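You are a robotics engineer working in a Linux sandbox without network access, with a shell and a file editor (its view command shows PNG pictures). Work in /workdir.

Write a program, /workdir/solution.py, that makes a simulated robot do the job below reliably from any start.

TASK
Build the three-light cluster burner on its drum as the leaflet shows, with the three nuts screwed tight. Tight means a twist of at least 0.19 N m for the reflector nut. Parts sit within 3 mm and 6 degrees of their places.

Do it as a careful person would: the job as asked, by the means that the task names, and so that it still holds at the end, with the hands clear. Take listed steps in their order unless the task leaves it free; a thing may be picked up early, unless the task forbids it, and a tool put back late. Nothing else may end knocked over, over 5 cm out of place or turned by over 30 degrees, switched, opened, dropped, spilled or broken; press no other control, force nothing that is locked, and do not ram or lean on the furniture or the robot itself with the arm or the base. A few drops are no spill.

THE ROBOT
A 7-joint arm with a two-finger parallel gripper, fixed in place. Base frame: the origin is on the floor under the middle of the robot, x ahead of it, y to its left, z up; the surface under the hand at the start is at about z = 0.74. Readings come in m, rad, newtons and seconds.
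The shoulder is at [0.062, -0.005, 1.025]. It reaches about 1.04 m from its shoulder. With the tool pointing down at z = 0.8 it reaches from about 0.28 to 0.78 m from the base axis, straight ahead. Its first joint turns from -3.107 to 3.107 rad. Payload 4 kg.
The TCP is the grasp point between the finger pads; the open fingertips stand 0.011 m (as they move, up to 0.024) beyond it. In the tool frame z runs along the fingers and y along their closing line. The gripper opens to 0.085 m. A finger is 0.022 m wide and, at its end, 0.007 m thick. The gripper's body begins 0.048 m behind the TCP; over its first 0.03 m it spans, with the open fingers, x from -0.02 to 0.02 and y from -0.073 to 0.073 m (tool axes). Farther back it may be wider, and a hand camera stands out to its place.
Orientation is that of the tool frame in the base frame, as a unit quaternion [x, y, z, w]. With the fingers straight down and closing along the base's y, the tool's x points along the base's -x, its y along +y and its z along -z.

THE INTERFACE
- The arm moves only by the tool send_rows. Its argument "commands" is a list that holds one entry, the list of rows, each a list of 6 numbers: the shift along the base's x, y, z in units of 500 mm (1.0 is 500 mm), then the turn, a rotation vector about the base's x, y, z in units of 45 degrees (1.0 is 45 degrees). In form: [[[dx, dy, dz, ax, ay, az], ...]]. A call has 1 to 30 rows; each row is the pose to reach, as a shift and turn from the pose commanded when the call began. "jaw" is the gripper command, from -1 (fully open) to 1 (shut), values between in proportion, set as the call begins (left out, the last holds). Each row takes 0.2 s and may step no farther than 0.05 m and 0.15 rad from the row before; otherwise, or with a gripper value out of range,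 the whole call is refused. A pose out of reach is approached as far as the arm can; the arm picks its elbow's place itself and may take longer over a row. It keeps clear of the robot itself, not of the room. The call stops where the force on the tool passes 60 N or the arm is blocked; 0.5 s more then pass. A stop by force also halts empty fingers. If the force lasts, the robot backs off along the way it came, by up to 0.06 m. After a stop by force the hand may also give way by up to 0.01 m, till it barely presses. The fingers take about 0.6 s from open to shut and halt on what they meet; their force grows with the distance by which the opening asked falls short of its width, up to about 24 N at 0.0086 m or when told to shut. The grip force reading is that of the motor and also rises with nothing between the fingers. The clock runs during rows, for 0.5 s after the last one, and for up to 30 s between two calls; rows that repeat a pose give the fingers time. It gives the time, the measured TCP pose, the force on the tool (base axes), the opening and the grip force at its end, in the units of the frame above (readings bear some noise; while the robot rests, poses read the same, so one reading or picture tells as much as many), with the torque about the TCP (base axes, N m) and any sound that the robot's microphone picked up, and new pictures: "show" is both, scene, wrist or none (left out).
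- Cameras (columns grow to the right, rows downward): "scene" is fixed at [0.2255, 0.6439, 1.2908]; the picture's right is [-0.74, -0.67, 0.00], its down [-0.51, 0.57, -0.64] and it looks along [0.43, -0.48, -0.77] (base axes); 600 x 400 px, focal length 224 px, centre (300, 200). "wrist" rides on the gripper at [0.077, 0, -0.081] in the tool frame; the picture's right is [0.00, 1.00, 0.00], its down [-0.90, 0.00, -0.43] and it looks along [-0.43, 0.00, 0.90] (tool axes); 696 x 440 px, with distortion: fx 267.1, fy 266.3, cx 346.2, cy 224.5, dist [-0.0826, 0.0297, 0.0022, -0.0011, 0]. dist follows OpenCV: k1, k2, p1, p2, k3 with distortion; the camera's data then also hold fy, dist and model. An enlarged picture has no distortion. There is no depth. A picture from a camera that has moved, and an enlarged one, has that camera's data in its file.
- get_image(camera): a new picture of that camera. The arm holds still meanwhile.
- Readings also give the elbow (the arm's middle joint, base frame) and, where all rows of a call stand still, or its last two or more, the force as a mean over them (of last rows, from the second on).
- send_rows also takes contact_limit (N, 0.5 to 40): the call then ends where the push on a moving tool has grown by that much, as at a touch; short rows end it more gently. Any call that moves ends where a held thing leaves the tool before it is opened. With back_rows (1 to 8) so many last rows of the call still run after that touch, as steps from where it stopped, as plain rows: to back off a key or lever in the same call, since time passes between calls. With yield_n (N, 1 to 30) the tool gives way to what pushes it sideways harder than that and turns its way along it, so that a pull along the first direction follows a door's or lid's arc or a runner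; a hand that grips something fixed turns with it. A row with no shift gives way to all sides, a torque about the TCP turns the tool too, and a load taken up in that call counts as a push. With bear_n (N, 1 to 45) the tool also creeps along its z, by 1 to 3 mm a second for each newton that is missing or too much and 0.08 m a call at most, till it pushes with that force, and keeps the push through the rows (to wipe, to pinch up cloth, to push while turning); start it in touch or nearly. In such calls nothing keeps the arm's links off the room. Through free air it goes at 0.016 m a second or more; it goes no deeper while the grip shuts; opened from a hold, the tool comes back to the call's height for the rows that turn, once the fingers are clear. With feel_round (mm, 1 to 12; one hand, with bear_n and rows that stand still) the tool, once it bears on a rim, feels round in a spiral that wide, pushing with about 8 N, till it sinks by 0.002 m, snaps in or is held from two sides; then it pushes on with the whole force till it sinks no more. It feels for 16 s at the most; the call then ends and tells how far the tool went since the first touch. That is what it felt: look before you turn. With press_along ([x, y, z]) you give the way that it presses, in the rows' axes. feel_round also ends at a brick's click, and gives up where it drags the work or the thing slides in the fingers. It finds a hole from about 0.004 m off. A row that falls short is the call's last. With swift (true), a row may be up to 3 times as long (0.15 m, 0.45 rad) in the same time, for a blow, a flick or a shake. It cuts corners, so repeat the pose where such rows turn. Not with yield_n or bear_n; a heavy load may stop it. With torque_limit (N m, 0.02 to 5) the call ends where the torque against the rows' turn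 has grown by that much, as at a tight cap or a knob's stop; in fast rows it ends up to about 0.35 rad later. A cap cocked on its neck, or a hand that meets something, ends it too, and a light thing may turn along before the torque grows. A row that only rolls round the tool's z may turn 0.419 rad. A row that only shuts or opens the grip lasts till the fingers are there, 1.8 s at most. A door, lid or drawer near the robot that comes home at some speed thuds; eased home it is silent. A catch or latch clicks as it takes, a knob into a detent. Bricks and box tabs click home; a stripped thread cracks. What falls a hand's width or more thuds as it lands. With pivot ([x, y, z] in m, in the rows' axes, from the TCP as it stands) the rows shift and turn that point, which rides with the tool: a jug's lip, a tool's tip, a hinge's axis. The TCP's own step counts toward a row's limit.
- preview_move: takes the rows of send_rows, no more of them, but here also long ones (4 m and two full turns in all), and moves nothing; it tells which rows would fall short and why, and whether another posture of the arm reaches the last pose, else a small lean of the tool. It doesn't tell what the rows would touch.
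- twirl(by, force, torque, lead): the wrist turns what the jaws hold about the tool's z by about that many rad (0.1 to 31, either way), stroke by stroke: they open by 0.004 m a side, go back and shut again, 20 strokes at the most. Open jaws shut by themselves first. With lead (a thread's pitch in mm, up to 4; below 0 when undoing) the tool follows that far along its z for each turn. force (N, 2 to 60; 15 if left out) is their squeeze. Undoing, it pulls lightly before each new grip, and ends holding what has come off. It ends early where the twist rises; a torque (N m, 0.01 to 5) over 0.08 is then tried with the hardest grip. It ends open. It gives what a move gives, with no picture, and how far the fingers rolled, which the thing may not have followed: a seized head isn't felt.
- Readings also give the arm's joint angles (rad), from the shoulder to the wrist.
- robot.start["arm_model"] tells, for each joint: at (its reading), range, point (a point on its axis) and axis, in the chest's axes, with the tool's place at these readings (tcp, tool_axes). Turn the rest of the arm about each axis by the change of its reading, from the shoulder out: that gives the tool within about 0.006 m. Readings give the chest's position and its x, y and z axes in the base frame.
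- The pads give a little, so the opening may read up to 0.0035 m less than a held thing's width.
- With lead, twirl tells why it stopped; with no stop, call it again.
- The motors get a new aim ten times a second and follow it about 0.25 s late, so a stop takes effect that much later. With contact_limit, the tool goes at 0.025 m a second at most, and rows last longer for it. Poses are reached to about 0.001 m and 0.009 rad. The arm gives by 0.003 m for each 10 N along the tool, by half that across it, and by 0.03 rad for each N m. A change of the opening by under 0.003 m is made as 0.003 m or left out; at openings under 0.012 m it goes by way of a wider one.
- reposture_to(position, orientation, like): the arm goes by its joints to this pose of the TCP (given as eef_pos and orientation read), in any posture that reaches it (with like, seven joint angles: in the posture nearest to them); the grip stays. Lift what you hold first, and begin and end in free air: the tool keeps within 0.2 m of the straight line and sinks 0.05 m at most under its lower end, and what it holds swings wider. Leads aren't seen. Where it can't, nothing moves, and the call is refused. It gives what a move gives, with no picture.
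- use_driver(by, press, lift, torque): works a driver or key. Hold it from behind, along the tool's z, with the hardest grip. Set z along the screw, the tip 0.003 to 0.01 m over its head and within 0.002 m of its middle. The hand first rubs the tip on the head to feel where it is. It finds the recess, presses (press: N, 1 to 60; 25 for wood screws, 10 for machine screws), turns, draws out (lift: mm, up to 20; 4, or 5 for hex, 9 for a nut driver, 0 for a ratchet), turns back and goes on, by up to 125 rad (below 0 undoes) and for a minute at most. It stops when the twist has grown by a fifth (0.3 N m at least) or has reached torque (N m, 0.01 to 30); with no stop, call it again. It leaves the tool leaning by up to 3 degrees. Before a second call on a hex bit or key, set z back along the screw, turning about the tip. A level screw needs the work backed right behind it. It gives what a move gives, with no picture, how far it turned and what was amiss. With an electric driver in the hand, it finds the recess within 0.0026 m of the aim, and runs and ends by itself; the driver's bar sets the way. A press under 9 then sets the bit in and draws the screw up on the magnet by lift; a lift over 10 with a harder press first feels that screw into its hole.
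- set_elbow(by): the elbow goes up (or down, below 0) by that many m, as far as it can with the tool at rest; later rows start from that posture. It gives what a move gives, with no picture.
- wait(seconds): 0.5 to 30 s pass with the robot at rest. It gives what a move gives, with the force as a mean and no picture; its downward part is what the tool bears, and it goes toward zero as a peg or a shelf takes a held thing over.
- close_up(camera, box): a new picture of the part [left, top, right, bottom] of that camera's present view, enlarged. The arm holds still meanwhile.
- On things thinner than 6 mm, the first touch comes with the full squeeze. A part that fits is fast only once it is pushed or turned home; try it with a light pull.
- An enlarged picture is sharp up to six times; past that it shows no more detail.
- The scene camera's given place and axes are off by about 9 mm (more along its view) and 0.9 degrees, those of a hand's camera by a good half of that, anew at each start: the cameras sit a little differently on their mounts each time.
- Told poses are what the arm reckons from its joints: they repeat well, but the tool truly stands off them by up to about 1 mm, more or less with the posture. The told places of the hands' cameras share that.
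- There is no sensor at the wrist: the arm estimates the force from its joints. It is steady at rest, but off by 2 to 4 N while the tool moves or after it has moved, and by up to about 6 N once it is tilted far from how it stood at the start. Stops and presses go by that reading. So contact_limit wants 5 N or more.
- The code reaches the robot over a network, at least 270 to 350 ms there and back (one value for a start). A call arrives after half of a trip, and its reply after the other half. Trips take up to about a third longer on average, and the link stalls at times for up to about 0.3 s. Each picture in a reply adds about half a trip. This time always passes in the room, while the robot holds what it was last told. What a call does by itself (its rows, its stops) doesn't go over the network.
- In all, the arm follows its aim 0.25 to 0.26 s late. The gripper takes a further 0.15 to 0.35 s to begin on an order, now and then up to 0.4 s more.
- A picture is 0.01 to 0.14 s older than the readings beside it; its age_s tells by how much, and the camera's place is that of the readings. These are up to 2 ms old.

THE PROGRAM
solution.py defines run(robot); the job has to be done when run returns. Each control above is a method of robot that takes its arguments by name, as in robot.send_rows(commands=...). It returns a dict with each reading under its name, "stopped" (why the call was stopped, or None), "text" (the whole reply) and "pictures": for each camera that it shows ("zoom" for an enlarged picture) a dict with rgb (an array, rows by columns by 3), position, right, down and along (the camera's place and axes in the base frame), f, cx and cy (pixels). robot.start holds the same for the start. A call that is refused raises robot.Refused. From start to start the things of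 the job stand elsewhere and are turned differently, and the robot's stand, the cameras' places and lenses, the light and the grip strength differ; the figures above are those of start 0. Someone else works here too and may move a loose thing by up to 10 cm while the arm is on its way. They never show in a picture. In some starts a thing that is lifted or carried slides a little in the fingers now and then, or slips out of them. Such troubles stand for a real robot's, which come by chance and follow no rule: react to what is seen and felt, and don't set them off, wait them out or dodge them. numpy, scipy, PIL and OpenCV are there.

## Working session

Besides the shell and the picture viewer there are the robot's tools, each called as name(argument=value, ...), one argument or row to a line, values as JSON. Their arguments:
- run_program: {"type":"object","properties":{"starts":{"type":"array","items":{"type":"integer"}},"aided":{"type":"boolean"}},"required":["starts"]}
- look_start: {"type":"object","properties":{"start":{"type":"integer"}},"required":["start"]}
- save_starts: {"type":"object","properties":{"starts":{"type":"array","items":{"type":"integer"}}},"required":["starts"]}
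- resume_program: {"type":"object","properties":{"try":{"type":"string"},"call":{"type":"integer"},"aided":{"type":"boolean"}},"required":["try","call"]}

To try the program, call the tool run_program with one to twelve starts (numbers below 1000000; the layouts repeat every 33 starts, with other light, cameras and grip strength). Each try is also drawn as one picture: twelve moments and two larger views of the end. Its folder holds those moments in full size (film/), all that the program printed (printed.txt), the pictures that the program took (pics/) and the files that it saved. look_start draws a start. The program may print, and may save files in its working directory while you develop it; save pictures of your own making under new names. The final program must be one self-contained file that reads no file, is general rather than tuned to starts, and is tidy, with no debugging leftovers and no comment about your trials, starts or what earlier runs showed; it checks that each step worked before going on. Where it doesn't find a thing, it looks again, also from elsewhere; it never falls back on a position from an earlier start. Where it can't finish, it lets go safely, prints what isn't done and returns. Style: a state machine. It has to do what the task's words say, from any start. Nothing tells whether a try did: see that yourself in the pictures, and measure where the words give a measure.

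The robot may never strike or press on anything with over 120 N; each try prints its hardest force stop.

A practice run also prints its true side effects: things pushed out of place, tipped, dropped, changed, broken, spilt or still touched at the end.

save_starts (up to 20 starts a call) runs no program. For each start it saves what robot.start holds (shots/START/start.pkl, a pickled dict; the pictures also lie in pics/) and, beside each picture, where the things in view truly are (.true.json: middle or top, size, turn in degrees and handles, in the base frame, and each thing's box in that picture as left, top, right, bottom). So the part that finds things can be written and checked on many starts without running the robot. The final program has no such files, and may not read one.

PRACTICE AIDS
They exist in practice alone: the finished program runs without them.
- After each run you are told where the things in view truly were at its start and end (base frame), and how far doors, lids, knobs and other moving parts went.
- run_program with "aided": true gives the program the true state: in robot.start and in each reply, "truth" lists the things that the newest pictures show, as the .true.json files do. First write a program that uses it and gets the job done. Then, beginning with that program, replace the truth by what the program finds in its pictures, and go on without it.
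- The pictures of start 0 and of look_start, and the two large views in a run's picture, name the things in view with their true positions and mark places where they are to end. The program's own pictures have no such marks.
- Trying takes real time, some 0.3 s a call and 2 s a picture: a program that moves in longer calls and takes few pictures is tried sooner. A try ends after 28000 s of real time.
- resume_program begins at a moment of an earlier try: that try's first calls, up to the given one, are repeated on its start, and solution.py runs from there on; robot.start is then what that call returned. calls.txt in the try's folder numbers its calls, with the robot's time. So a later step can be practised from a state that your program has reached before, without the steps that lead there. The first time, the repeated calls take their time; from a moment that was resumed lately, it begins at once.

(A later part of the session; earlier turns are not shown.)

```bash
cd /workdir; cat src/f_plan.py src/g_see.py
```

```text
# ---------------------------------------------------------------- grasps and placings

PAD = 0.011             # half the width of a finger pad
PAD_MARGIN = 0.0022     # how far the pads stay above a part's foot
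TURNING_MARGIN = 0.0035
LEANS = np.radians([-38, 62])
HOVER = 0.06


def box_points(xs, ys, zs, step):
    """Points on the surface of a box."""
    ticks = [np.linspace(a, b, int(np.ceil(abs(b - a) / step)) + 1) for a, b in (xs, ys, zs)]
    points = np.stack(np.meshgrid(*ticks), -1).reshape(-1, 3)
    return points[np.any((points == points.min(0)) | (points == points.max(0)), 1)]


HAND_BODY = MM * np.vstack([box_points((-19, 19), (-77, 77), (-100, -66), 16),
                            box_points((-46, 46), (-46, 46), (-310, -104), 46),
                            box_points((60, 106), (-24, 24), (-126, -82), 16),
                            box_points((-62, -30), (-22, 22), (-120, -82), 22)])


@functools.cache
def hand_points(*openings):
    """Points on the hand, in the tool's frame, with the fingers at each of these openings."""
    parts = [HAND_BODY]
    for opening in openings:
        y, z = opening / 2 / MM, fingertip(opening) / MM
        finger = MM * np.vstack([box_points((-11, 11), (y, y + 7), (z - 6, z), 7.5),
                                 box_points((-11, 11), (y, y + 13), (z - 36, z - 7), 7.5),
                                 box_points((-15, 15), (y + 14, y + 33), (z - 56, z - 38), 12),
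                                 box_points((-18, 18), (y + 34, y + 48), (z - 80, z - 58), 14)])
        parts += [finger, finger * [1, -1, 1]]
    return np.vstack(parts)


def part_points(shape):
    """Points round a part, in its own frame."""
    ring = heading(np.linspace(0, 2 * np.pi, 20 if shape.radius > 0.03 else 8, endpoint=False))
    return np.vstack([[*s[:2], h] + s[3] * ring for s, h in zip(shape.slices, np.r_[0, shape.slices[1:, 2]])])


def lean_of(held):
    """How far the tool leans when the part that it holds stands upright."""
    return float(np.arctan2(held.axis[0], -held.axis[2]))


def centred(kind, held):
    """The part as the closing pads leave it: midway between them and square to them."""
    middle = held.apply(UP * np.mean(kind.band))
    return held.turned(swing(held.axis, held.axis * [1, 0, 1]), middle).shifted([0, -middle[1], 0])


def flipped(thing):
    return thing.pose.turned(turn(np.pi * thing.pose.R[:, 0]), thing.middle)


@dataclass
class Grasp:
    pose: Pose
    held: Pose      # the part in the tool's frame
    opening: float
    cost: float


class Planner:
    """Chooses how to take a part and how to hold the hand when it is put down."""

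    def __init__(self, arm, world):
        self.arm, self.world = arm, world

    def strain(self, pose, rise):
        """What the pose costs the arm, which must also get there from rise above; inf if it cannot."""
        postures = [self.arm.posture(q) for q in (pose, pose.shifted(rise * UP))]
        if postures[0] is None or postures[1] is None:
            return np.inf
        short = max(0.02 - self.arm.stretch(pose.shifted(rise * UP)), 0)
        return 0.15 * abs(postures[0][6]) + 0.3 * np.hypot(*pose.axis[:2]) + 25 * short

    @staticmethod
    def crowding(obstacles, points, floor):
        """What nearness to other things costs; the floor on which the part stands does not count."""
        if obstacles.clearance(points) < 0.0008:
            return np.inf
        high = points[points[:, 2] > floor + 0.012]
        low = points[points[:, 2] <= floor + 0.012] + 0.008 * UP
        return 2.0 * max(1 - obstacles.clearance(np.vstack([high, low])) / 0.010, 0) ** 2

    @staticmethod
    def fits(kind, lean):
        """Whether a part held with this lean can be put on its seat."""
        if kind is PILOTS and np.radians(27) < lean < np.radians(52):
            return False    # its head would hide its foot from the camera
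        return LEANS[0] <= lean <= LEANS[1]

    def grasps(self, thing, obstacles, square=True):
        """Ways to take the thing, the easiest first. Square ones close at right angles to its axis."""
        kind, axis = thing.kind, thing.pose.axis
        yaws = self.arm.bearing(thing.middle) + np.radians(np.arange(-150, 151, 15))
        if square and not thing.upright:
            yaws = np.arctan2(axis[1], axis[0]) + np.array([0, np.pi])
        aligned = [] if thing.upright else [s * np.arccos(abs(axis[2])) for s in (-1, 1)]
        tilts = [t for t in [*np.radians(np.r_[-36:0:4, 0:63:3]), *aligned] if LEANS[0] - 0.1 < t < LEANS[1]]
        poses = [thing.pose, flipped(thing)] if kind.either_way and axis[2] < 0.3 else [thing.pose]
        found = []
        for part, yaw, tilt in itertools.product(poses, yaws, tilts):
            R = tool_axes(yaw, tilt)
            lean = lean_of(Pose(R=R.T @ part.R))
            height = kind.band[0] + PAD_MARGIN + PAD * (abs(np.cos(lean)) + abs(np.sin(lean)))
            if not (square and LEANS[0] <= lean <= LEANS[1]):
                height = np.mean(kind.band)
            pose = Pose(part.apply(height * UP) - (fingertip(kind.width) - PAD) * R[:, 2], R)
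            found.append((self.strain(pose, HOVER), pose, part))
        across = kind.width if square else np.hypot(kind.width, kind.band[1] - kind.band[0])
        for strain, pose, part in sorted((f for f in found if f[0] < np.inf), key=lambda f: f[0]):
            for play, rise in ((0.014, 0), (0.007, 0), (0.007, 0.004), (0.007, 0.008), (0.006, 0.011)):
                points = hand_points(across + play, kind.width)
                raised = pose.shifted(UP * max(self.floor_lift(pose.apply(points)), rise))
                held = raised.inverse() @ part
                touch = self.touch(kind, held)
                crowding = self.crowding(obstacles, raised.apply(points), thing.pose.p[2])
                if crowding < np.inf and touch > 0.005:
                    cost = strain + crowding + 60 * (0.014 - play) + 200 * max(0.010 - touch, 0) + 50 * rise
                    yield strain, Grasp(raised, held, across + play, cost)
                if crowding == 0:
                    break

    def floor_lift(self, points):
        floor = np.full(len(points), self.world.table)
        for board in self.world.boards:
            floor[board.outside(points) < 0.001] = self.world.table + BOARD_HEIGHT
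        return max(float((floor + 0.0018 - points[:, 2]).max()), 0.0)

    @staticmethod
    def touch(kind, held):
        """How long a stretch of the part's band lies between the pads."""
        line = held.apply(np.arange(*kind.band, 0.0005)[:, None] * UP)
        return 0.0005 * np.sum((np.abs(line[:, 0]) < PAD) & (line[:, 2] < fingertip(kind.width)))

    def seating(self, seat, held, obstacles, like=None):
        """The best (cost, tool pose) that brings the held part to its seat, turned as it may be or like this pose."""
        kind, target = seat.kind, self.world.seated(seat)
        if not self.fits(kind, lean_of(held)):
            return np.inf, None
        rise = kind.entry - kind.seat + 0.004
        yaws = THIRDS if kind is REFLECTORS else np.radians(np.arange(0, 360, 12))
        points = hand_points(kind.width + 0.008)
        poses = [Pose(target.p, turn(yaw * UP) @ target.R) @ held.inverse() for yaw in yaws]
        best = (np.inf, None)
        strains = [self.strain(q, rise) + 0.4 * (angle_between(q.R[:, 1], like.R[:, 1]) if like else 0) for q in poses]
        for strain, pose in sorted(zip(strains, poses), key=lambda o: o[0]):
            if strain >= best[0]:
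                break
            cost = strain + self.crowding(obstacles, pose.apply(points), target.p[2] + kind.band[0])
            best = min(best, (cost, pose), key=lambda o: o[0])
        return best

    def turning(self, seat, height):
        """The tool's pose for turning a nut this high over its seat: along the post, as nearly as it reaches."""
        middle = self.world.seated(seat).p + (height + TURNING_MARGIN + PAD) * UP
        for tilt in np.radians(np.arange(0, 8, 0.5)):
            R = tool_axes(self.arm.bearing(middle), tilt)
            pose = Pose(middle - (fingertip(NUTS.width) - PAD) * R[:, 2], R)
            if self.arm.stretch(pose) > 0.010:
                break
        return pose

    def choose(self, thing, seat=None, also_without=None):
        """The best grasp that takes the thing to its seat; failing that, one that gets it to a better start."""
        obstacles = Obstacles(self.world, without=(thing, also_without))
        seatings = {}

        def onward(grasp):
            lean = lean_of(grasp.held)
            key = round(lean, 2), round(grasp.held.R[1, 0], 2) * (thing.kind is REFLECTORS)
            if key not in seatings:
                seatings[key] = self.seating(seat, grasp.held, obstacles)[0] if seat else np.inf
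            if seatings[key] < np.inf:
                cut_off = max(np.radians(15) - lean, 0) * (thing.kind is MANTLES)    # its top would be out of view
                return seatings[key] + 1.2 * cut_off
            if thing.kind is not PILOTS and LEANS[0] <= lean <= LEANS[1]:
                return 4.0
            lies = any(LEANS[0] <= wrap(lean + quarter) <= LEANS[1] for quarter in (-np.pi / 2, np.pi / 2))
            return 8.0 if lies else np.inf

        best = None
        for square in (True, False)[:1 if thing.upright else 2]:
            for strain, grasp in self.grasps(thing, obstacles, square):
                grasp.cost += onward(grasp) if square else 9.0
                if grasp.cost < (best.cost if best else np.inf):
                    best = grasp
                if best and strain > best.cost - (0 if seat and square else 4 * (best.cost // 4)):
                    break
            if best:
                break
        return best

    def blocker(self, thing, seat):
        """A neighbour that can be taken, and without which the thing could be taken too."""
        near = [t for t in self.world.loose if t is not thing and t.kind is not HOLDERS]
        for other in sorted(near, key=lambda t: gap_xy(t.middle, thing.middle) - t.kind.shape.radius)[:3]:
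            if self.choose(thing, seat, also_without=other) and self.choose(other):
                return other
        return None

    def parking(self, kind, held):
        """A pose that puts the held part on a free spot of a board: standing if it can, else lying head outward."""
        obstacles = Obstacles(self.world)
        spots = np.vstack([b.pose.apply(grid(b.half.min() - kind.shape.radius - 0.025, 0.025))
                           for b in self.world.boards])
        size = max(kind.shape.radius, kind.shape.height / 2)
        room = obstacles.gaps(spots)[0][:, :len(obstacles.columns)].min(1) - size
        rating = np.minimum(room, 0.07) - 0.3 * np.abs(np.hypot(*(spots - self.arm.shoulder)[:, :2].T) - 0.44)
        lean, hand = lean_of(held), hand_points(kind.width + 0.008)
        part, middle = held.apply(part_points(kind.shape)), held.apply(UP * kind.shape.height / 2)
        best = (np.inf, None)
        for i in [i for i in np.argsort(-rating) if room[i] > 0.015][:8]:
            bearing = self.arm.bearing(spots[i])
            for tilt, side in itertools.product(lean + np.radians([0, -90, 90]), np.radians(np.arange(-150, 151, 15))):
                R = tool_axes(bearing + side, np.clip(wrap(tilt), *LEANS))
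                axis = R @ held.axis
                stands = axis[2] > 0.99 and kind is not PILOTS
                if not stands and (abs(axis[2]) > 0.2 or kind is REFLECTORS):
                    continue
                pose = Pose(np.r_[(spots[i] - R @ middle)[:2], spots[i, 2] - (part @ R[2]).min()], R)
                pose = pose.shifted(UP * self.floor_lift(pose.apply(hand)))
                cost = self.strain(pose, HOVER) - 10 * (rating[i] - rating.max())
                cost += 0 if stands else 2 + angle_between(axis, heading(bearing))
                if cost < best[0]:
                    cost += self.crowding(obstacles, pose.apply(hand), spots[i, 2])
                    best = min(best, (cost, pose), key=lambda o: o[0])
        return best[1]


# ---------------------------------------------------------------- measuring things

def adjust(views, shape, mount, drum, reach):
    """Adjusts the camera's mounting and the drum's pose together."""
    def adjusted(x):
        return mount @ Pose(x[:3], turn(x[3:6])), Pose(drum.p + x[6:9], turn(x[9] * UP) @ drum.R)

    def place(x):
        new_mount, new_drum = adjusted(x)
        return [(v.told @ new_mount).inverse() @ new_drum for v in views]

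    sightings = [(v, *v.remounted(mount).visible_edges(shape, drum)) for v in views]
    spread = [0.006, 0.006, 0.010, 0.015, 0.015, 0.015, 0.01, 0.01, 0.002, 0.1]
    return adjusted(solve_edges(sightings, place, spread, reach))


def drum_rating(views, mount, drum):
    return float(np.mean([support(v.remounted(mount), DRUM, drum) for v in views]))


def calibrate(views, place):
    """Finds the camera's mounting and the pose of the bare drum near place. Gives (mount, drum)."""
    results = []
    for depth in (0.0, -0.013, 0.013):
        mount, drum = Pose([0, 0, depth]), Pose(place)
        for reach in (0.012, 0.006, 0.003):
            mount, drum = adjust(views, Shape(DRUM.bodies[0]), mount, drum, reach)
        drum = max((drum @ Pose(R=R) for R in THIRD_OF_A_TURN), key=lambda d: drum_rating(views, mount, d))
        for reach in (0.004, 0.002, 0.001, 0.001):
            mount, drum = adjust(views, DRUM, mount, drum, reach)
        results.append((mount, drum))
    return max(results, key=lambda r: drum_rating(views, *r))


def locate_burner(view, world, drum, others=(), reach=3 * MM):
    """Measures the drum near this pose, by its own edges and those of the parts on it. Gives (pose, support)."""
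    items, rows = world.burner(drum), []
    for shape, pose in items:
        points, tangents = view.visible_edges(shape, pose, [i for i in items if i[1] is not pose] + list(others))
        on_drum = drum.inverse() @ pose
        rows.append(np.c_[on_drum.apply(points), tangents @ on_drum.R.T])
    points, tangents = np.hsplit(np.vstack(rows), 2)
    inward = view.camera.inverse()
    for width in (reach, 1 * MM):
        def moved(x, drum=drum):
            return Pose(drum.p + [x[0], x[1], 0], turn(x[2] * UP) @ drum.R)

        spread = [width, width, 0.015]
        drum = moved(solve_edges([(view, points, tangents)], lambda x: [inward @ moved(x)], spread, width))
    return drum, view.support(drum, points, tangents)


def height_on_seat(view, world, seat):
    """Measures how far a part stands above its seat. Gives (height, support), or None if it is hidden."""
    shape, home = seat.kind.shape, world.seated(seat)
    others = [(DRUM, world.drum)] + [(s.kind.shape, world.seated(s)) for s in world.seats if s.filled and s is not seat]
    if len(view.visible_edges(shape, home, others)[0]) < 45:
        return None
    heights = np.r_[-0.002:0.006:0.0005, 0.006:seat.kind.entry - seat.kind.seat + 0.001:0.001]
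    best = max(heights, key=lambda h: support(view, shape, home.shifted(h * UP), others))
    pose = fit([view], shape, home.shifted(best * UP), [0.3 * MM, 0.3 * MM, 1 * MM, 0.005, 0.005, 0], others=others)
    return pose.p[2] - home.p[2], support(view, shape, pose, others)


def locate_held(view, kind, held):
    """Measures how a part sits in the fingers, though it may have slid or tipped. Gives (held, support)."""
    shape, tool = kind.shape, view.tool
    expected, grip = tool @ held, tool.apply([0, 0, fingertip(kind.width) - PAD])
    usual = len(view.visible_edges(shape, expected)[0])

    def doubt(pose, shifts=0.0):
        """What is taken off the score of a pose for being far from the expected one."""
        moved = pose.apply(expected.local(grip)) + shifts - grip
        return 6.0 * np.linalg.norm(moved, axis=-1) + 0.15 * angle_between(pose.axis, expected.axis)

    def refined(pose):
        for reach in (1.2 * MM, 0.7 * MM):
            spread = [reach, reach / 2, reach, 0.02, 0.04, 0.05 * (shape is REFLECTOR)]
            pose = fit([view], shape, pose, spread, reach, tool.R)
        points, tangents = view.visible_edges(shape, pose)
        between = Planner.touch(kind, tool.inverse() @ pose) > 0.001
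        return pose, view.support(pose, points, tangents) * min(1.0, len(points) / (0.7 * usual + 1)) * between

    tips = np.radians(np.r_[-75:-30:5, -30:31:2, 35:76:5])
    starts = [expected.turned(turn(tip * tool.R[:, 1]), grip) for tip in tips]
    starts += [expected @ Pose(R=R) for R in THIRD_OF_A_TURN if shape is REFLECTOR]
    shifts, guesses = grid(0.012, 0.6 * MM, tool.R.T[[0, 2]]), []
    for start in starts:
        scores = slide_near(view, shape, start, shifts, 0.7 * usual) - doubt(start, shifts)
        guesses += [(scores[i], start.shifted(shifts[i])) for i in peaks_of(scores)[:3]]
    guesses = [expected] + [pose for _, pose in sorted(guesses, key=lambda g: -g[0])[:12]]
    pose, score = max(map(refined, guesses), key=lambda f: f[1] - doubt(f[0]))
    return tool.inverse() @ pose, score
```

```bash
cd /workdir; cat src/h_find.py
```

```text
# ---------------------------------------------------------------- finding things

POSSIBLE, LIKELY, CERTAIN = 0.43, 0.62, 0.74     # scores of a recognised thing
CELL = 0.002
PLAN_CORNER = np.array([0.0, -0.5])
PLAN_CELLS = (520, 820)


def plan_view(views, z):
    """The table from above, as colours at the level z; each cell from the view that has it nearest its middle."""
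    cells = np.stack(np.meshgrid(*map(np.arange, PLAN_CELLS), indexing="ij"), -1) * CELL + PLAN_CORNER
    points = np.dstack([cells, np.full(PLAN_CELLS, z)])
    colours, best = np.zeros(points.shape, np.float32), np.zeros(PLAN_CELLS)
    for view in views:
        pixels = view.project(points)
        inside = np.minimum(pixels, view.size - 1 - pixels).min(-1)
        better = inside > best
        colours[better] = view.sample(cv2.GaussianBlur(view.rgb, (0, 0), 1.2), pixels)[better]
        best[better] = inside[better]
    return colours


def bright_discs(views, z, radius):
    """Places at the level z that look most like a light disc of this radius, the best first."""
    red = plan_view(views, z)[..., 0]
    light = cv2.GaussianBlur(np.log(red + 25), (0, 0), 1.5)
    slopes = np.array(np.gradient(light)) * cv2.erode(np.float32(red > 0), np.ones((9, 9)))
    slopes /= np.hypot(*slopes) + 0.03
    reach = int(radius / CELL) + 6
    offsets = np.mgrid[-reach:reach + 1, -reach:reach + 1] * CELL
    r = np.hypot(*offsets) + 1e-9
    ring = np.exp(-0.5 * ((r - radius) / 0.003) ** 2)
    match = sum(cv2.filter2D(s, -1, -o / r * ring / ring.sum()) for s, o in zip(slopes, offsets))
    peaks = np.argwhere((match == cv2.dilate(match, np.ones((31, 31)))) & (match > 0.2))
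    return [np.r_[cell * CELL + PLAN_CORNER, z] for cell in sorted(peaks, key=lambda c: -match[tuple(c)])[:3]]


def find_boards(views, table):
    """The boards that the parts lie on: patches that are greener than the table."""
    colours = plan_view(views, table + BOARD_HEIGHT)
    seen = colours[..., 0] > 0
    tint = np.log((colours[..., 1] + 5) / (colours[..., 0] + 5))
    green = cv2.morphologyEx(np.uint8(seen & (tint > np.median(tint[seen]) + 0.09)), cv2.MORPH_OPEN, np.ones((3, 3)))
    green = cv2.morphologyEx(green, cv2.MORPH_CLOSE, np.ones((15, 15)))
    boards = []
    for outline in cv2.findContours(green, cv2.RETR_EXTERNAL, cv2.CHAIN_APPROX_NONE)[0]:
        if cv2.contourArea(outline) * CELL ** 2 > 0.015:
            centre, size, angle = cv2.minAreaRect(np.ascontiguousarray(outline[..., ::-1]))
            pose = Pose(np.r_[np.array(centre) * CELL + PLAN_CORNER, table + BOARD_HEIGHT], turn(np.radians(angle) * UP))
            boards.append(Board(pose, np.array(size) * CELL / 2 + BOARD_RIM))
    return boards


def busy_spots(view):
    """Pixels where edges run in all directions, as they do on a small part and not along a rim; the busiest first."""
    power = view.tensor[..., :1] + view.tensor[..., 2:]
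    xx, xy, yy = cv2.split(cv2.GaussianBlur(view.tensor / (power + 100), (0, 0), 0.007 * view.scale))
    busy = ((xx + yy) / 2 - np.hypot((xx - yy) / 2, xy)) * view.scale / 1500
    peaks = np.argwhere((busy == cv2.dilate(busy, np.ones((2 * int(0.007 * view.scale) + 1,) * 2))) & (busy > 0.07))
    return [p[::-1] for p in sorted(peaks, key=lambda p: -busy[tuple(p)])]


def silhouette(view, shape, pose):
    mask = np.zeros(view.rgb.shape[:2], np.uint8)
    ring = heading(np.linspace(0, 2 * np.pi, 24, endpoint=False))
    for body in shape.bodies:
        circles = view.project(pose.apply(body.outline[:, :1, None] * ring + body.outline[:, 1:, None] * UP + body.at))
        for pair in zip(circles, circles[1:]):
            cv2.fillConvexPoly(mask, cv2.convexHull(np.round(np.vstack(pair).clip(-9999, 9999)).astype(np.int32)), 1)
    return mask > 0


def distinctness(view, mask):
    """0 to 1: how much of the masked area has colours that are not found just round it."""
    away = cv2.distanceTransform(np.uint8(~mask), cv2.DIST_L2, 3) / view.scale
    inner, outer = view.tones[mask], view.tones[(away > 0.0025) & (away < 0.008)]
    if min(len(inner), len(outer)) < 50:
        return 0.0
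    inner, outer = (a[np.linspace(0, len(a) - 1, 300).astype(int)] for a in (inner, outer))
    nearest = np.sort(np.linalg.norm(inner[:, None] - outer, axis=-1), 1)[:, 3]
    return float(np.mean(np.clip(nearest / 0.06 - 0.5, 0, 1)))


def tipped(yaw, degrees):
    return turn(yaw * UP) @ turn([0, np.radians(degrees), 0])


class Finder:
    """Recognises the loose things in one view."""

    def __init__(self, view, world, held=()):
        self.view, self.world = view, world
        self.screens = world.burner() + list(held)

    def ways_to_rest(self, kind, point, standing):
        """The (rotation, level) in which a part could be near the point: standing, or else lying or leaning."""
        world, margin = self.world, kind.shape.radius + 0.02
        off = world.off_boards(point)
        levels = [world.table] * int(off > -0.02) + [world.table + BOARD_HEIGHT] * int(off < 0.02)
        if standing:
            return [(np.eye(3), level) for level in levels]
        yaws = np.radians(np.arange(0, 180 if kind.either_way else 360, 15)) if kind.lying else []
        ways = [(tipped(yaw, kind.lying), level) for yaw in yaws for level in levels]
        for board in (b for b in world.boards if -0.02 < b.outside(point) < margin):
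            local = board.pose.local(point)[:2]
            out = board.pose.R[:, :2] @ (np.sign(local) * (np.abs(local) > board.half - 0.02))
            ways += [(tipped(np.arctan2(out[1], out[0]) + side, tilt), world.table)
                     for tilt in kind.leaning for side in (-0.6, 0, 0.6)]
        return ways

    def rested(self, thing, pose):
        """The pose, moved along the camera's ray until the thing touches its level."""
        shape = thing.kind.shape
        r, h = shape.bodies[0].outline.T
        lowest = pose.p[2] + (h * pose.axis[2] - r * np.hypot(*pose.axis[:2])).min()
        ray = pose.apply(UP * shape.height / 2) - self.view.camera.p
        return pose.shifted(ray * (thing.level - lowest) / ray[2])

    def could_rest(self, thing):
        """Whether it is borne by what it is said to rest on, without being sunk into a board."""
        world, top = self.world, self.world.table + BOARD_HEIGHT
        if thing.level > top - 0.005:
            return world.off_boards(thing.middle) < 0.004
        points = thing.pose.apply(part_points(thing.kind.shape))
        sunk = np.minimum(-world.off_boards(points), top - points[:, 2]).max()
        leans = 0.2 < abs(thing.pose.axis[2]) < 0.999
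        return world.off_boards(thing.middle) > -0.003 and sunk < 0.004 and not (leans and sunk < -0.008)

    def slid(self, thing, search):
        shifts = grid(search, 0.9 * MM)
        scores = slide(self.view, thing.shape, thing.pose, shifts)
        return replace(thing, pose=thing.pose.shifted(shifts[np.argmax(scores)]), score=scores.max())

    def guesses(self, pixel, kinds, standing):
        """Roughly fitted things at this pixel, the best first."""
        point, found = self.view.on_level(pixel, self.world.table + 0.02), []
        for kind in kinds:
            height = kind.shape.height
            anchors = [height / 2] if height < 0.05 else [0.014, height - 0.012]
            for (R, level), anchor in itertools.product(self.ways_to_rest(kind, point, standing), anchors):
                thing = Thing(kind, Pose(point - anchor * R[:, 2], R), level)
                thing.pose = self.rested(thing, thing.pose)
                at = thing.pose.apply(anchor * UP)
                thing.pose = thing.pose.shifted(self.view.on_level(pixel, at[2]) - at)
                found.append(self.slid(thing, 0.017))
        return sorted((t for t in found if t.score > 0.25 and self.could_rest(t)), key=lambda t: -t.score)

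    def measured(self, thing):
        """The thing fitted to the picture, with its score and the amount of evidence for it."""
        view, shape, pose = self.view, thing.shape, thing.pose
        if shape is REFLECTOR:
            pose = max((pose @ Pose(R=R) for R in THIRD_OF_A_TURN), key=lambda q: support(view, shape, q))
        frame = turn(np.arctan2(pose.axis[1], pose.axis[0]) * UP)
        for reach in (2 * MM, 1 * MM):
            if thing.upright:
                spread = [reach, reach, 0, 0, 0, 0.05 * (shape is REFLECTOR)]
            else:
                spread = [reach, reach, 0, 0, 0.02 if abs(pose.axis[2]) < 0.15 else 0.15, 0.12]
            pose = self.rested(thing, fit([view], shape, pose, spread, reach, frame, self.screens))
        thing = replace(thing, pose=pose, score=0.0, evidence=0.0)
        if self.in_sight(thing, 0.55) and self.could_rest(thing):
            points, tangents = view.visible_edges(shape, pose, self.screens)
            borne_out = view.support(pose, points, tangents)
            distinct = 0.4 + 0.6 * distinctness(view, silhouette(view, shape, pose))
            thing.score, thing.evidence = borne_out * distinct, (borne_out - 0.35) * distinct * len(points) ** 0.5
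        return thing

    def in_sight(self, thing, share, others=()):
        view, shape, pose = self.view, thing.shape, thing.pose
        edges = shape.edges(pose.local(view.camera.p))[:, :3]
        if view.shows(view.project(pose.apply(edges))).mean() < (share if shape is REFLECTOR else 0.98):
            return False
        whole = view.visible_edges(shape, pose, fingers=False)[0]
        return len(view.visible_edges(shape, pose, self.screens + list(others))[0]) >= share * len(whole)

    def identify(self, pixel, kinds):
        found = [self.measured(t) for t in self.guesses(pixel, kinds, standing=True)[:4]]
        if max((t.score for t in found), default=0) < CERTAIN:
            found += [self.measured(t) for t in self.guesses(pixel, kinds, standing=False)[:6]]
        return found

    def observe(self, wanted=None):
        """Brings the world's loose things up to date: the wanted one and all in plain sight are recognised afresh."""
        view, world = self.view, self.world
        seen = [t for t in world.loose if t is wanted or self.in_sight(t, 0.8, [
            (o.shape, o.pose) for o in world.loose if o is not t and gap_xy(o.middle, t.middle) < 0.1])]
        kinds = [kind for kind in ORDER if world.wanted(kind)] + [t.kind for t in world.loose if t.kind is HOLDERS]
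        world.loose = [t for t in world.loose if t not in seen]
        taken = np.zeros(view.rgb.shape[:2], bool)
        for item in self.screens + [(t.shape, t.pose) for t in world.loose]:
            taken |= silhouette(view, *item)
        found, explained = [], taken.copy()

        def consider(things):
            found.extend(things)
            for t in (t for t in things if t.score > CERTAIN):
                explained[silhouette(view, t.shape, t.pose)] = True

        consider([self.measured(self.slid(t, 0.005)) for t in seen])
        near = int(0.004 * view.scale)
        for u, v in busy_spots(view):
            if view.shows(np.array([u, v]), near) and not explained[v - near:v + near, u - near:u + near].any():
                consider(self.identify(np.array([u, v], float), kinds))
        for thing in sorted((t for t in found if t.score > POSSIBLE), key=lambda t: -t.evidence):
            mask = silhouette(view, thing.shape, thing.pose)
            if taken[mask].mean() < 0.25:
                taken |= mask
                again = any(t.kind is thing.kind and np.linalg.norm(t.middle - thing.middle) < 0.006 for t in seen)
                thing.sure = again or (thing.score > LIKELY and (bool(wanted) or world.off_boards(thing.middle) < 0.05))
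                world.loose.append(thing)
```

```bash
cd /workdir; cat src/i_job.py
```

```text
# ---------------------------------------------------------------- the job

SAFE_HEIGHT = 0.32      # over the table; the leaflet is lower
FAN = (-0.25, 1.2)      # the bearings between which the hand goes to look round
TILES = [(0.55, -0.3), (0.37, -0.35), (0.37, 0.3), (0.40, 0.9), (0.57, 1.2), (0.56, 0.75), (0.55, 0.25), (0.72, -0.1),
         (0.72, 0.35), (0.73, 0.78), (0.74, 1.2), (0.89, 1.15), (0.89, 0.8)]    # as distance and bearing
SWEEPS = [(0.0, 0.0, 0.0), (0.08, -0.2, 0.15), (-0.06, 0.2, -0.12)]     # farther out, farther round, seen from aside
CLOSE_VIEWS = [(0.15, -0.1, 1.7), (0.11, 0.7, 0.6), (0.13, 0.0, 0.0), (0.11, 0.7, -0.6), (0.15, -0.1, -1.7)]
THREAD = 0.008          # how far above its seat a nut comes to rest on the thread
PITCH = 1.5             # mm
TIGHT = 0.22            # N m, a little over the 0.19 that is asked for
TRIES = 8


class Hand:
    """Moves the hand, and what it holds, clear of everything that is known."""

    def __init__(self, arm, world):
        self.arm, self.world = arm, world
        self.kind = self.held = None

    @property
    def part(self):
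        return self.arm.pose @ self.held

    @property
    def load(self):
        return [(self.kind.shape, self.part)] if self.held else []

    @property
    def empty(self):
        return not self.held or self.arm.opening < self.kind.width - 0.0065

    def let_go(self):
        self.arm.grip(max(self.arm.opening, self.kind.width) + 0.008)
        self.kind = self.held = None

    def rise(self, by):
        return self.arm.move(self.arm.aim.shifted(by * UP), step=0.015)

    def lower(self, pose, step=0.002, limit=7):
        """Goes slowly to the pose, or until the hand feels something. Tells how far short it ends."""
        self.arm.move(pose, step=step, contact_limit=limit)
        return self.arm.pose.p[2] - pose.p[2]

    def go_up(self):
        top = self.world.table + SAFE_HEIGHT
        if self.arm.pose.p[2] < top - 0.02:
            self.arm.move(self.arm.aim.shifted((top - self.arm.aim.p[2]) * UP))

    def untangle(self):
        """Takes up the plain posture again, high up and with the hand in line with the forearm."""
        arm = self.arm
        self.go_up()
        bearing = np.clip(arm.bearing(arm.pose.p), 0.2, 0.9)
        R = tool_axes(bearing, 0.75)
        plain = Pose(arm.shoulder + 0.30 * heading(bearing) + 0.28 * UP + arm.hand * R[:, 2], R)
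        arm.move(Pose(plain.p, swing(arm.aim.axis, plain.axis) @ arm.aim.R))
        if not arm.reposture(plain):
            arm.move(plain)
            arm.reposture(plain)

    def route(self, goal, opening):
        """The poses by way of which the goal is reached: up, across and down, as low as is safe."""
        arm, obstacles = self.arm, Obstacles(self.world)
        points = hand_points(*{round(arm.opening, 3), round(opening or arm.opening, 3)})
        if self.held:
            points = np.vstack([points, self.held.apply(part_points(self.kind.shape))])
        start = arm.aim
        count = np.linalg.norm(goal.p - start.p) / 0.015 + np.linalg.norm(turn_of(goal.R @ start.R.T)) / 0.08
        shares = np.linspace(0, 1, int(count) + 3)
        lifts = np.array([obstacles.lift(arm.between(start, goal, s).apply(points), 0.012, 0.022 if self.held else 0.014)
                          for s in shares])
        first, last = min(((a, max(((lifts[1:] - (1 - shares[1:]) * a) / shares[1:]).max(), 0))
                           for a in np.linspace(lifts[0], lifts.max(), 6)), key=sum)
        return [q.shifted(by * UP) for q, by in ((start, first), (goal, last)) if by > 0.001] + [goal]

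    def travel(self, goal, opening=None):
        for attempt in range(2 if goal else 0):
            if attempt or (self.arm.tangled and not self.held):
                self.untangle()
            if self.arm.move(*self.route(goal, opening), opening=opening):
                return True
            if self.held and self.empty:
                break
        return False

    def overlook(self, point, half, aside=0.0):
        """A picture of the point from high above, taken from aside (toward the middle of the table) if asked."""
        arm = self.arm
        out = np.clip(gap_xy(point, arm.shoulder), 0.36, 0.78)
        bearing = np.clip(arm.bearing(point) + aside / out * np.sign(np.mean(FAN) - arm.bearing(point)), *FAN)
        pose = arm.vantage(np.r_[arm.shoulder[:2], self.world.table] + out * heading(bearing), SAFE_HEIGHT)
        for attempt in range(2 if pose else 0):
            if attempt or arm.tangled:
                self.untangle()
            self.go_up()
            if arm.move(pose, opening=None if self.held else FULL_OPENING):
                break
        return arm.look(point, half)


class Job:
    """The state machine. Each state is a method that does one step, checks it and returns the next state."""

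    def __init__(self, robot):
        self.arm, self.world = Arm(robot), World()
        self.hand, self.planner = Hand(self.arm, self.world), Planner(self.arm, self.world)
        self.views, self.sweeps = [], 0
        self.seat = self.thing = self.grasp = self.goal = None
        self.last_place = None
        self.too_high = 0.0
        self.trouble = None

    def run(self):
        state = self.get_ready
        while state:
            try:
                state = state()
            except self.arm.robot.Refused as refusal:
                state = None if state == self.withdraw else self.fail(f"the robot refused a call ({refusal})")

    def fail(self, why):
        self.trouble = why
        return self.withdraw

    def retry(self, state, why):
        """Counts a setback against the seat in work, and goes on with the state unless there were too many."""
        print(f"{self.seat.kind.name}: {why}")
        self.seat.tries += 1
        return state if self.seat.tries <= TRIES else self.fail(why)

    # ---- finding the drum and the parts

    def get_ready(self):
        self.hand.untangle()
        return self.survey

    def survey(self):
        """Looks over the whole table, from other places each time."""
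        if self.sweeps == len(SWEEPS):
            return self.fail(f"no {self.seat.kind.name} was found" if self.seat else "the drum was not found")
        out, around, aside = SWEEPS[self.sweeps]
        origin = np.r_[self.arm.shoulder[:2], self.world.table + BOARD_HEIGHT]
        self.views = [self.hand.overlook(origin + (r + out) * heading(b + around), 0.155, aside) for r, b in TILES]
        self.sweeps += 1
        return self.take_stock if self.world.drum else self.find_drum

    def find_drum(self):
        """Tries the likeliest places from high up; the true drum then calibrates the camera from close by."""
        arm, world = self.arm, self.world
        for top in bright_discs(self.views, world.table + 0.034, 0.059):
            views = [self.hand.overlook(top, 0.1, aside) for aside in (0.0, 0.2)]
            mount, drum = calibrate(views, top - 0.034 * UP)
            if drum_rating(views, mount, drum) < 0.55:
                continue
            arm.mount, top = mount, drum.apply(0.04 * UP)
            for height, tilt, side in CLOSE_VIEWS:
                pose = arm.vantage(top, height, tilt, side)
                if pose and arm.move(pose):
                    views.append(arm.look(top, 0.08))
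            for reach in (0.006, 0.003, 0.0015, 0.001, 0.001):
                mount, drum = adjust(views, DRUM, mount, drum, reach)
            if drum_rating(views, mount, drum) > 0.55:
                arm.mount, world.drum, world.table = mount, drum, drum.p[2]
                self.views = [view.remounted(mount) for view in self.views]
                world.boards = find_boards(self.views, world.table)
                return self.take_stock
        return self.survey

    def take_stock(self):
        """Recognises the parts in the latest views; doubtful ones are looked at again from elsewhere."""
        world = self.world
        while self.views:
            Finder(self.views.pop(0), world).observe()
        for thing in sorted((t for t in world.loose if not t.sure), key=lambda t: -t.score):
            if thing in world.loose and world.missing():
                Finder(self.hand.overlook(thing.middle, 0.06, aside=0.16), world).observe()
        world.loose = [t for t in world.loose if t.sure]
        return self.survey if world.missing() and self.sweeps < 2 else self.choose

    def search(self):
        """Looks round the place where a part went missing."""
        self.views, self.sweeps = [self.hand.overlook(self.last_place, 0.16)], 0
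        return self.take_stock

    def track_burner(self, view, doubtful=None):
        """Measures the drum afresh in a close view, not trusting the doubtful seat. Tells whether it is there."""
        world = self.world
        trusted = replace(world, seats=[s for s in world.seats if s is not doubtful])
        screens = [(doubtful.kind.shape, world.seated(doubtful))] if doubtful else self.hand.load
        drum, score = locate_burner(view, trusted, world.drum, screens)
        if score > 0.33:
            world.drum = drum
        return score > 0.33

    def find_burner(self, then):
        """Looks from above for the drum, which is not where it was, and then goes on with the given state."""
        world = self.world
        height, radius = (0.034, 0.059) if world.wanted(REFLECTORS) else (0.058, 0.070)
        for aside in (0.0, 0.16):
            top = world.drum.apply(height * UP)
            view = self.hand.overlook(top, 0.19, aside)
            found = [locate_burner(view, world, Pose(place - height * UP, R @ world.drum.R), self.hand.load, 5 * MM)
                     for place in [top] + bright_discs([view], top[2], radius) for R in THIRD_OF_A_TURN[::3]]
            drum, score = max(found, key=lambda f: f[1])
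            if score > 0.45:
                world.drum = drum
                return self.retry(then, "the drum had to be found again")
        return self.fail("the drum was lost from sight")

    # ---- fetching a part

    def choose(self):
        """Picks the next seat, the farthest first, and the part for it; or a part that is in that one's way."""
        world, planner = self.world, self.planner
        waiting = [s for s in world.seats if not s.filled]
        if not waiting:
            return self.inspect
        self.seat = max((s for s in waiting if s.kind is waiting[0].kind),
                        key=lambda s: round(gap_xy(world.seated(s).p, self.arm.shoulder), 2))
        things = [t for t in world.loose if t.kind is self.seat.kind and t.sure]
        if not things:
            return self.survey
        plans = [(grasp, t) for t in things if (grasp := planner.choose(t, self.seat))]
        plans = plans or [(planner.choose(b), b) for t in things if (b := planner.blocker(t, self.seat))]
        if not plans:
            self.last_place = things[0].middle
            return self.retry(self.search, "it cannot be grasped where it is")
        self.grasp, self.thing = min(plans, key=lambda p: p[0].cost)
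        return self.approach

    def approach(self):
        """Hovers over the part and measures it, and its neighbours, from close by."""
        thing, world = self.thing, self.world
        self.last_place = thing.middle
        stand = self.arm.vantage(thing.middle, 0.13) if self.seat.tries % 2 else None
        if not self.hand.travel(stand or self.grasp.pose.shifted(HOVER * UP), self.grasp.opening):
            return self.retry(self.choose, "the hand did not get there")
        half = max(0.05, thing.shape.radius + 0.02, thing.shape.height * 0.7)
        Finder(self.arm.look(thing.middle, half), world).observe(wanted=thing)
        world.loose = [t for t in world.loose if t.sure]
        again = [t for t in world.loose if t.kind is thing.kind and np.linalg.norm(t.middle - thing.middle) < 0.008]
        if not again:
            return self.retry(self.search if world.missing() else self.choose, "a part is not where it was")
        self.thing = again[0]
        self.grasp = self.planner.choose(self.thing, self.seat if thing.kind is self.seat.kind else None)
        return self.pick if self.grasp else self.retry(self.choose, "there is no room for the fingers")

    def pick(self):
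        arm, hand, thing, grasp = self.arm, self.hand, self.thing, self.grasp
        kind, fingers = thing.kind, grasp.pose.apply(hand_points(grasp.opening))
        top = columns(kind.shape, thing.pose)[:, 2].max() + 0.007 * thing.upright
        above = grasp.pose.shifted(np.clip(top + 0.003 - fingers[:, 2].min(), 0.012, HOVER) * UP)
        if not (hand.travel(grasp.pose.shifted(HOVER * UP), grasp.opening) and arm.settle(above)):
            return self.retry(self.choose, "the hand did not get there")
        if hand.lower(grasp.pose, step=0.004) > (0.004 if self.seat.tries < 2 else 0.009):
            hand.rise(HOVER)
            return self.retry(self.search, "the fingers met something")
        arm.grip(0.0)
        if not kind.width - 0.0045 < arm.opening < grasp.opening - 0.003:
            arm.grip(grasp.opening)
            hand.rise(HOVER)
            return self.retry(self.search, "the fingers did not close on the part")
        self.world.loose.remove(thing)
        if thing.shape is PILOT_IN_HOLDER:
            self.world.loose.append(Thing(HOLDERS, thing.pose, thing.level, sure=True))
        hand.kind, hand.held = kind, centred(kind, arm.pose.inverse() @ grasp.pose @ grasp.held)
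        hand.rise(0.045)
        if hand.empty:
            return self.recover
        return self.carry if kind is self.seat.kind else self.park

    def recover(self):
        """The part has left the fingers."""
        self.last_place = np.r_[self.arm.pose.p[:2], self.world.table]
        self.hand.let_go()
        self.hand.rise(0.02)
        return self.retry(self.search, "the fingers have lost the part")

    def measure_held(self, view):
        held, score = locate_held(view, self.hand.kind, self.hand.held)
        if score > 0.3:
            self.hand.held = held

    def park(self):
        """Puts the part down on a free spot: to be gripped anew, or out of another's way."""
        arm, hand, kind = self.arm, self.hand, self.hand.kind
        self.measure_held(arm.look(hand.part.apply(kind.shape.height / 2 * UP), max(0.035, kind.shape.height * 0.7, kind.shape.radius)))
        if not self.put_down():
            return self.recover if hand.empty else self.fail("there is no place to put a part down")
        return self.retry(self.choose, f"a {kind.name} was put down for now")

    def put_down(self):
        arm, hand, kind = self.arm, self.hand, self.hand.kind
        pose = self.planner.parking(kind, hand.held) or self.grasp.pose
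        if not (hand.travel(pose.shifted(HOVER * UP)) and arm.settle(pose.shifted(0.014 * UP))):
            return False
        hand.lower(pose.shifted(-0.001 * UP))
        level = self.world.table + BOARD_HEIGHT * (self.world.off_boards(hand.part.p) < 0)
        thing = Thing(kind, hand.part, level, sure=True)
        if thing.upright:
            thing.pose = Pose(np.r_[thing.pose.p[:2], thing.level], swing(thing.pose.axis, UP) @ thing.pose.R)
        self.world.loose.append(thing)
        hand.let_go()
        hand.rise(HOVER)
        return True

    # ---- fitting a part

    def carry(self):
        """Brings the part near its seat and measures both in one picture, until they agree with the plan."""
        arm, hand, world, seat = self.arm, self.hand, self.world, self.seat
        kind = seat.kind
        self.goal = None
        for sighting in range(4):
            before = self.goal
            self.goal = self.planner.seating(seat, hand.held, Obstacles(world), like=before)[1]
            if not self.goal:
                return self.park
            if before and angle_between(before.axis, self.goal.axis) < 0.1 and gap_xy(before.p, self.goal.p) < 0.008:
                break
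            back = np.cross(self.goal.R[:, 1], UP) * (0.05 if kind is REFLECTORS else 0.025)
            if not hand.travel(self.goal.shifted((kind.entry - kind.seat + 0.022) * UP + back)):
                return self.recover if hand.empty else self.retry(self.carry, "the hand did not get to the drum")
            middle = hand.part.apply(kind.shape.height / 2 * UP)
            entry = world.seated(seat).apply((kind.entry - kind.seat) * UP)
            half = {REFLECTORS: 0.09, PILOTS: 0.06}.get(kind, 0.045)
            view = arm.look(middle if kind is REFLECTORS else (middle + entry) / 2, half)
            self.measure_held(view)
            if not self.track_burner(view):
                return self.find_burner(self.carry)
        return self.insert

    def insert(self):
        """Lowers the part onto its post or into its hole, by touch."""
        arm, hand, seat = self.arm, self.hand, self.seat
        kind = seat.kind
        depth = kind.entry - kind.seat
        above = self.goal.shifted((depth + 0.005) * UP)
        arrived = arm.move(above.shifted(0.012 * UP), step=0.02) and arm.settle(above)
        short = hand.lower(self.goal.shifted(-0.003 * UP)) - 0.003 if arrived else depth
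        if arrived and short > depth - 0.004 and seat.tries and not hand.empty:
            arm.send([arm.aim] * 5, bear_n=8, feel_round=3, press_along=[0, 0, -1])
            short = hand.lower(Pose(np.r_[arm.pose.p[:2], self.goal.p[2] - 0.003], self.goal.R)) - 0.003
        slack = 0.011 if kind is NUTS else 0.0015
        if arrived and slack < short < depth - 0.0015 and not hand.empty:
            short = hand.lower(arm.aim.shifted(-(short + 0.005) * UP), step=0.001, limit=16) - 0.005
        if short > slack + 0.001 and not hand.empty:
            hand.rise(depth - short + 0.02)
            if not hand.empty:
                return self.retry(self.carry, "it did not go on")
        slipped = hand.empty
        hand.let_go()
        seat.filled, self.too_high = True, short
        seat.grip = self.world.seated(seat).inverse() @ self.goal
        return self.screw if kind is NUTS and not slipped else self.step_back

    def turning_pose(self):
        return self.planner.turning(self.seat, min(self.too_high, THREAD))

    def regrip_nut(self):
        """Brings the open fingers round the nut again, from straight above."""
        arm, hand = self.arm, self.hand
        if not hand.travel(self.turning_pose().shifted(0.04 * UP), NUTS.width + 0.010):
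            return self.retry(self.check, "the hand did not get to the drum")
        if not self.track_burner(arm.look(self.world.seated(self.seat).p, 0.045), self.seat):
            return self.find_burner(self.check)
        pose = self.turning_pose()
        if not arm.settle(pose.shifted(0.016 * UP)) or hand.lower(pose) > 0.004:
            return self.retry(self.step_back, "the fingers met something")
        return self.tighten

    def screw(self):
        """Goes on from where the nut was let go, if the hand stands well there."""
        arm, pose = self.arm, self.turning_pose()
        if arm.tangled or angle_between(arm.pose.axis, pose.axis) > 0.08 or abs(arm.pose.p[2] - pose.p[2]) > 0.006:
            self.hand.rise(0.02)
            return self.regrip_nut
        arm.settle(Pose(pose.p, swing(arm.pose.axis, pose.axis) @ arm.pose.R))
        return self.tighten

    def tighten(self):
        """Runs the nut down until the twist rises, then turns on with the hardest grip."""
        arm, seat = self.arm, self.seat
        lowest, highest = (self.planner.turning(seat, height).p[2] for height in (0.0, THREAD))
        for by in (31, 31, 31, 8) if self.too_high > 0.002 else (8,):
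            seat.tight, pace = arm.twirl(by=by, force=15, torque=TIGHT, lead=PITCH)
            drift = arm.pose.p[2] - np.clip(arm.pose.p[2], lowest, highest)
            if abs(drift) > 0.001:
                self.hand.rise(-drift)
            if seat.tight or pace < 2:
                break
        if seat.tight or pace > 0.1:
            arm.twirl(by=1.5, force=60, torque=0.45)
            seat.tight = seat.tight or arm.twirl(by=1.0, force=60, torque=TIGHT)[0]
        return self.step_back

    def step_back(self):
        kind = self.seat.kind
        if self.arm.opening < kind.width + 0.004:
            self.arm.grip(kind.width + 0.008)
        self.hand.rise(min(kind.shape.height, 0.03) + 0.02)
        return self.check

    def check(self):
        """Sees whether the part sits on its seat, from a second place if it does not seem to."""
        arm, world, seat = self.arm, self.world, self.seat
        kind, score = seat.kind, None
        middle = world.seated(seat).apply(0.7 * kind.shape.height * UP)
        for tilt in (0.0, 0.7):
            if tilt or np.linalg.norm(arm.pose.p - middle) > 0.1:
                self.hand.travel(arm.vantage(middle, 0.11, tilt), FULL_OPENING)
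            view = arm.look(middle, kind.shape.radius + 0.03)
            if not self.track_burner(view, seat):
                continue
            self.too_high, score = height_on_seat(view, world, seat) or (0.0, 0.0)
            if score > 0.4 and self.too_high < (0.006 if kind is PILOTS else 0.002):
                self.sweeps = 0
                if kind is NUTS and not seat.tight and seat.tries < 2:
                    return self.retry(self.regrip_nut, "no twist was felt")
                return self.choose
        if score is None:
            return self.find_burner(self.check)
        if score < 0.3:
            self.too_high = 0.0
        if kind is NUTS and score > 0.3:
            return self.retry(self.regrip_nut, "it sits too high")
        return self.retry(self.retake, "it is not seen to be on its seat")

    def retake(self):
        """Takes off whatever sits badly on the seat, to fit it again."""
        arm, hand, seat = self.arm, self.hand, self.seat
        kind, pose = seat.kind, (self.world.seated(seat) @ seat.grip).shifted(self.too_high * UP)
        if not hand.travel(pose.shifted(0.05 * UP), kind.width + 0.016):
            return self.retry(self.check, "the hand did not get to the drum")
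        hand.lower(pose, step=0.004)
        arm.grip(0.0)
        hand.kind, hand.held = kind, centred(kind, seat.grip.inverse())
        clear = arm.aim.shifted((kind.entry - kind.seat + 0.015) * UP)
        if not hand.empty and not arm.move(clear, step=0.004, contact_limit=10) and not hand.empty:
            hand.let_go()
            return self.retry(self.step_back, "it does not come off")
        seat.filled = False
        return self.recover if hand.empty else self.carry

    # ---- the end

    def inspect(self):
        """Sees from two sides whether the parts that stand free are all still there."""
        arm, world = self.arm, self.world
        middle, views = world.drum.apply(0.1 * UP), []
        for side in (0.8, -0.8):
            if self.hand.travel(arm.vantage(middle, 0.12, 0.3, side), FULL_OPENING):
                views.append(arm.look(middle, 0.08))
        views = [view for view in views if self.track_burner(view)]
        if not views:
            return self.find_burner(self.inspect)
        for seat in (s for s in world.seats if s.kind in (PILOTS, MANTLES)):
            scores = [found[1] for view in views if (found := height_on_seat(view, world, seat))]
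            if scores and max(scores) < 0.3:
                self.seat = seat
                return self.retry(self.check, "it no longer seems to be on its seat")
        return self.withdraw

    def withdraw(self):
        if not self.hand.empty:
            self.put_down()
        self.hand.go_up()
        if self.trouble:
            left = [f"{self.world.wanted(kind)} x {kind.name}" for kind in ORDER if self.world.wanted(kind)]
            print(f"Stopped: {self.trouble}. Not fitted: {', '.join(left) or 'nothing, but the last part is not home'}.")
        elif not all(seat.tight for seat in self.world.seats if seat.kind is NUTS):
            print("The burner is built, but the twist of a nut could not be confirmed.")
        else:
            print("The burner is built.")


def run(robot):
    Job(robot).run()
```

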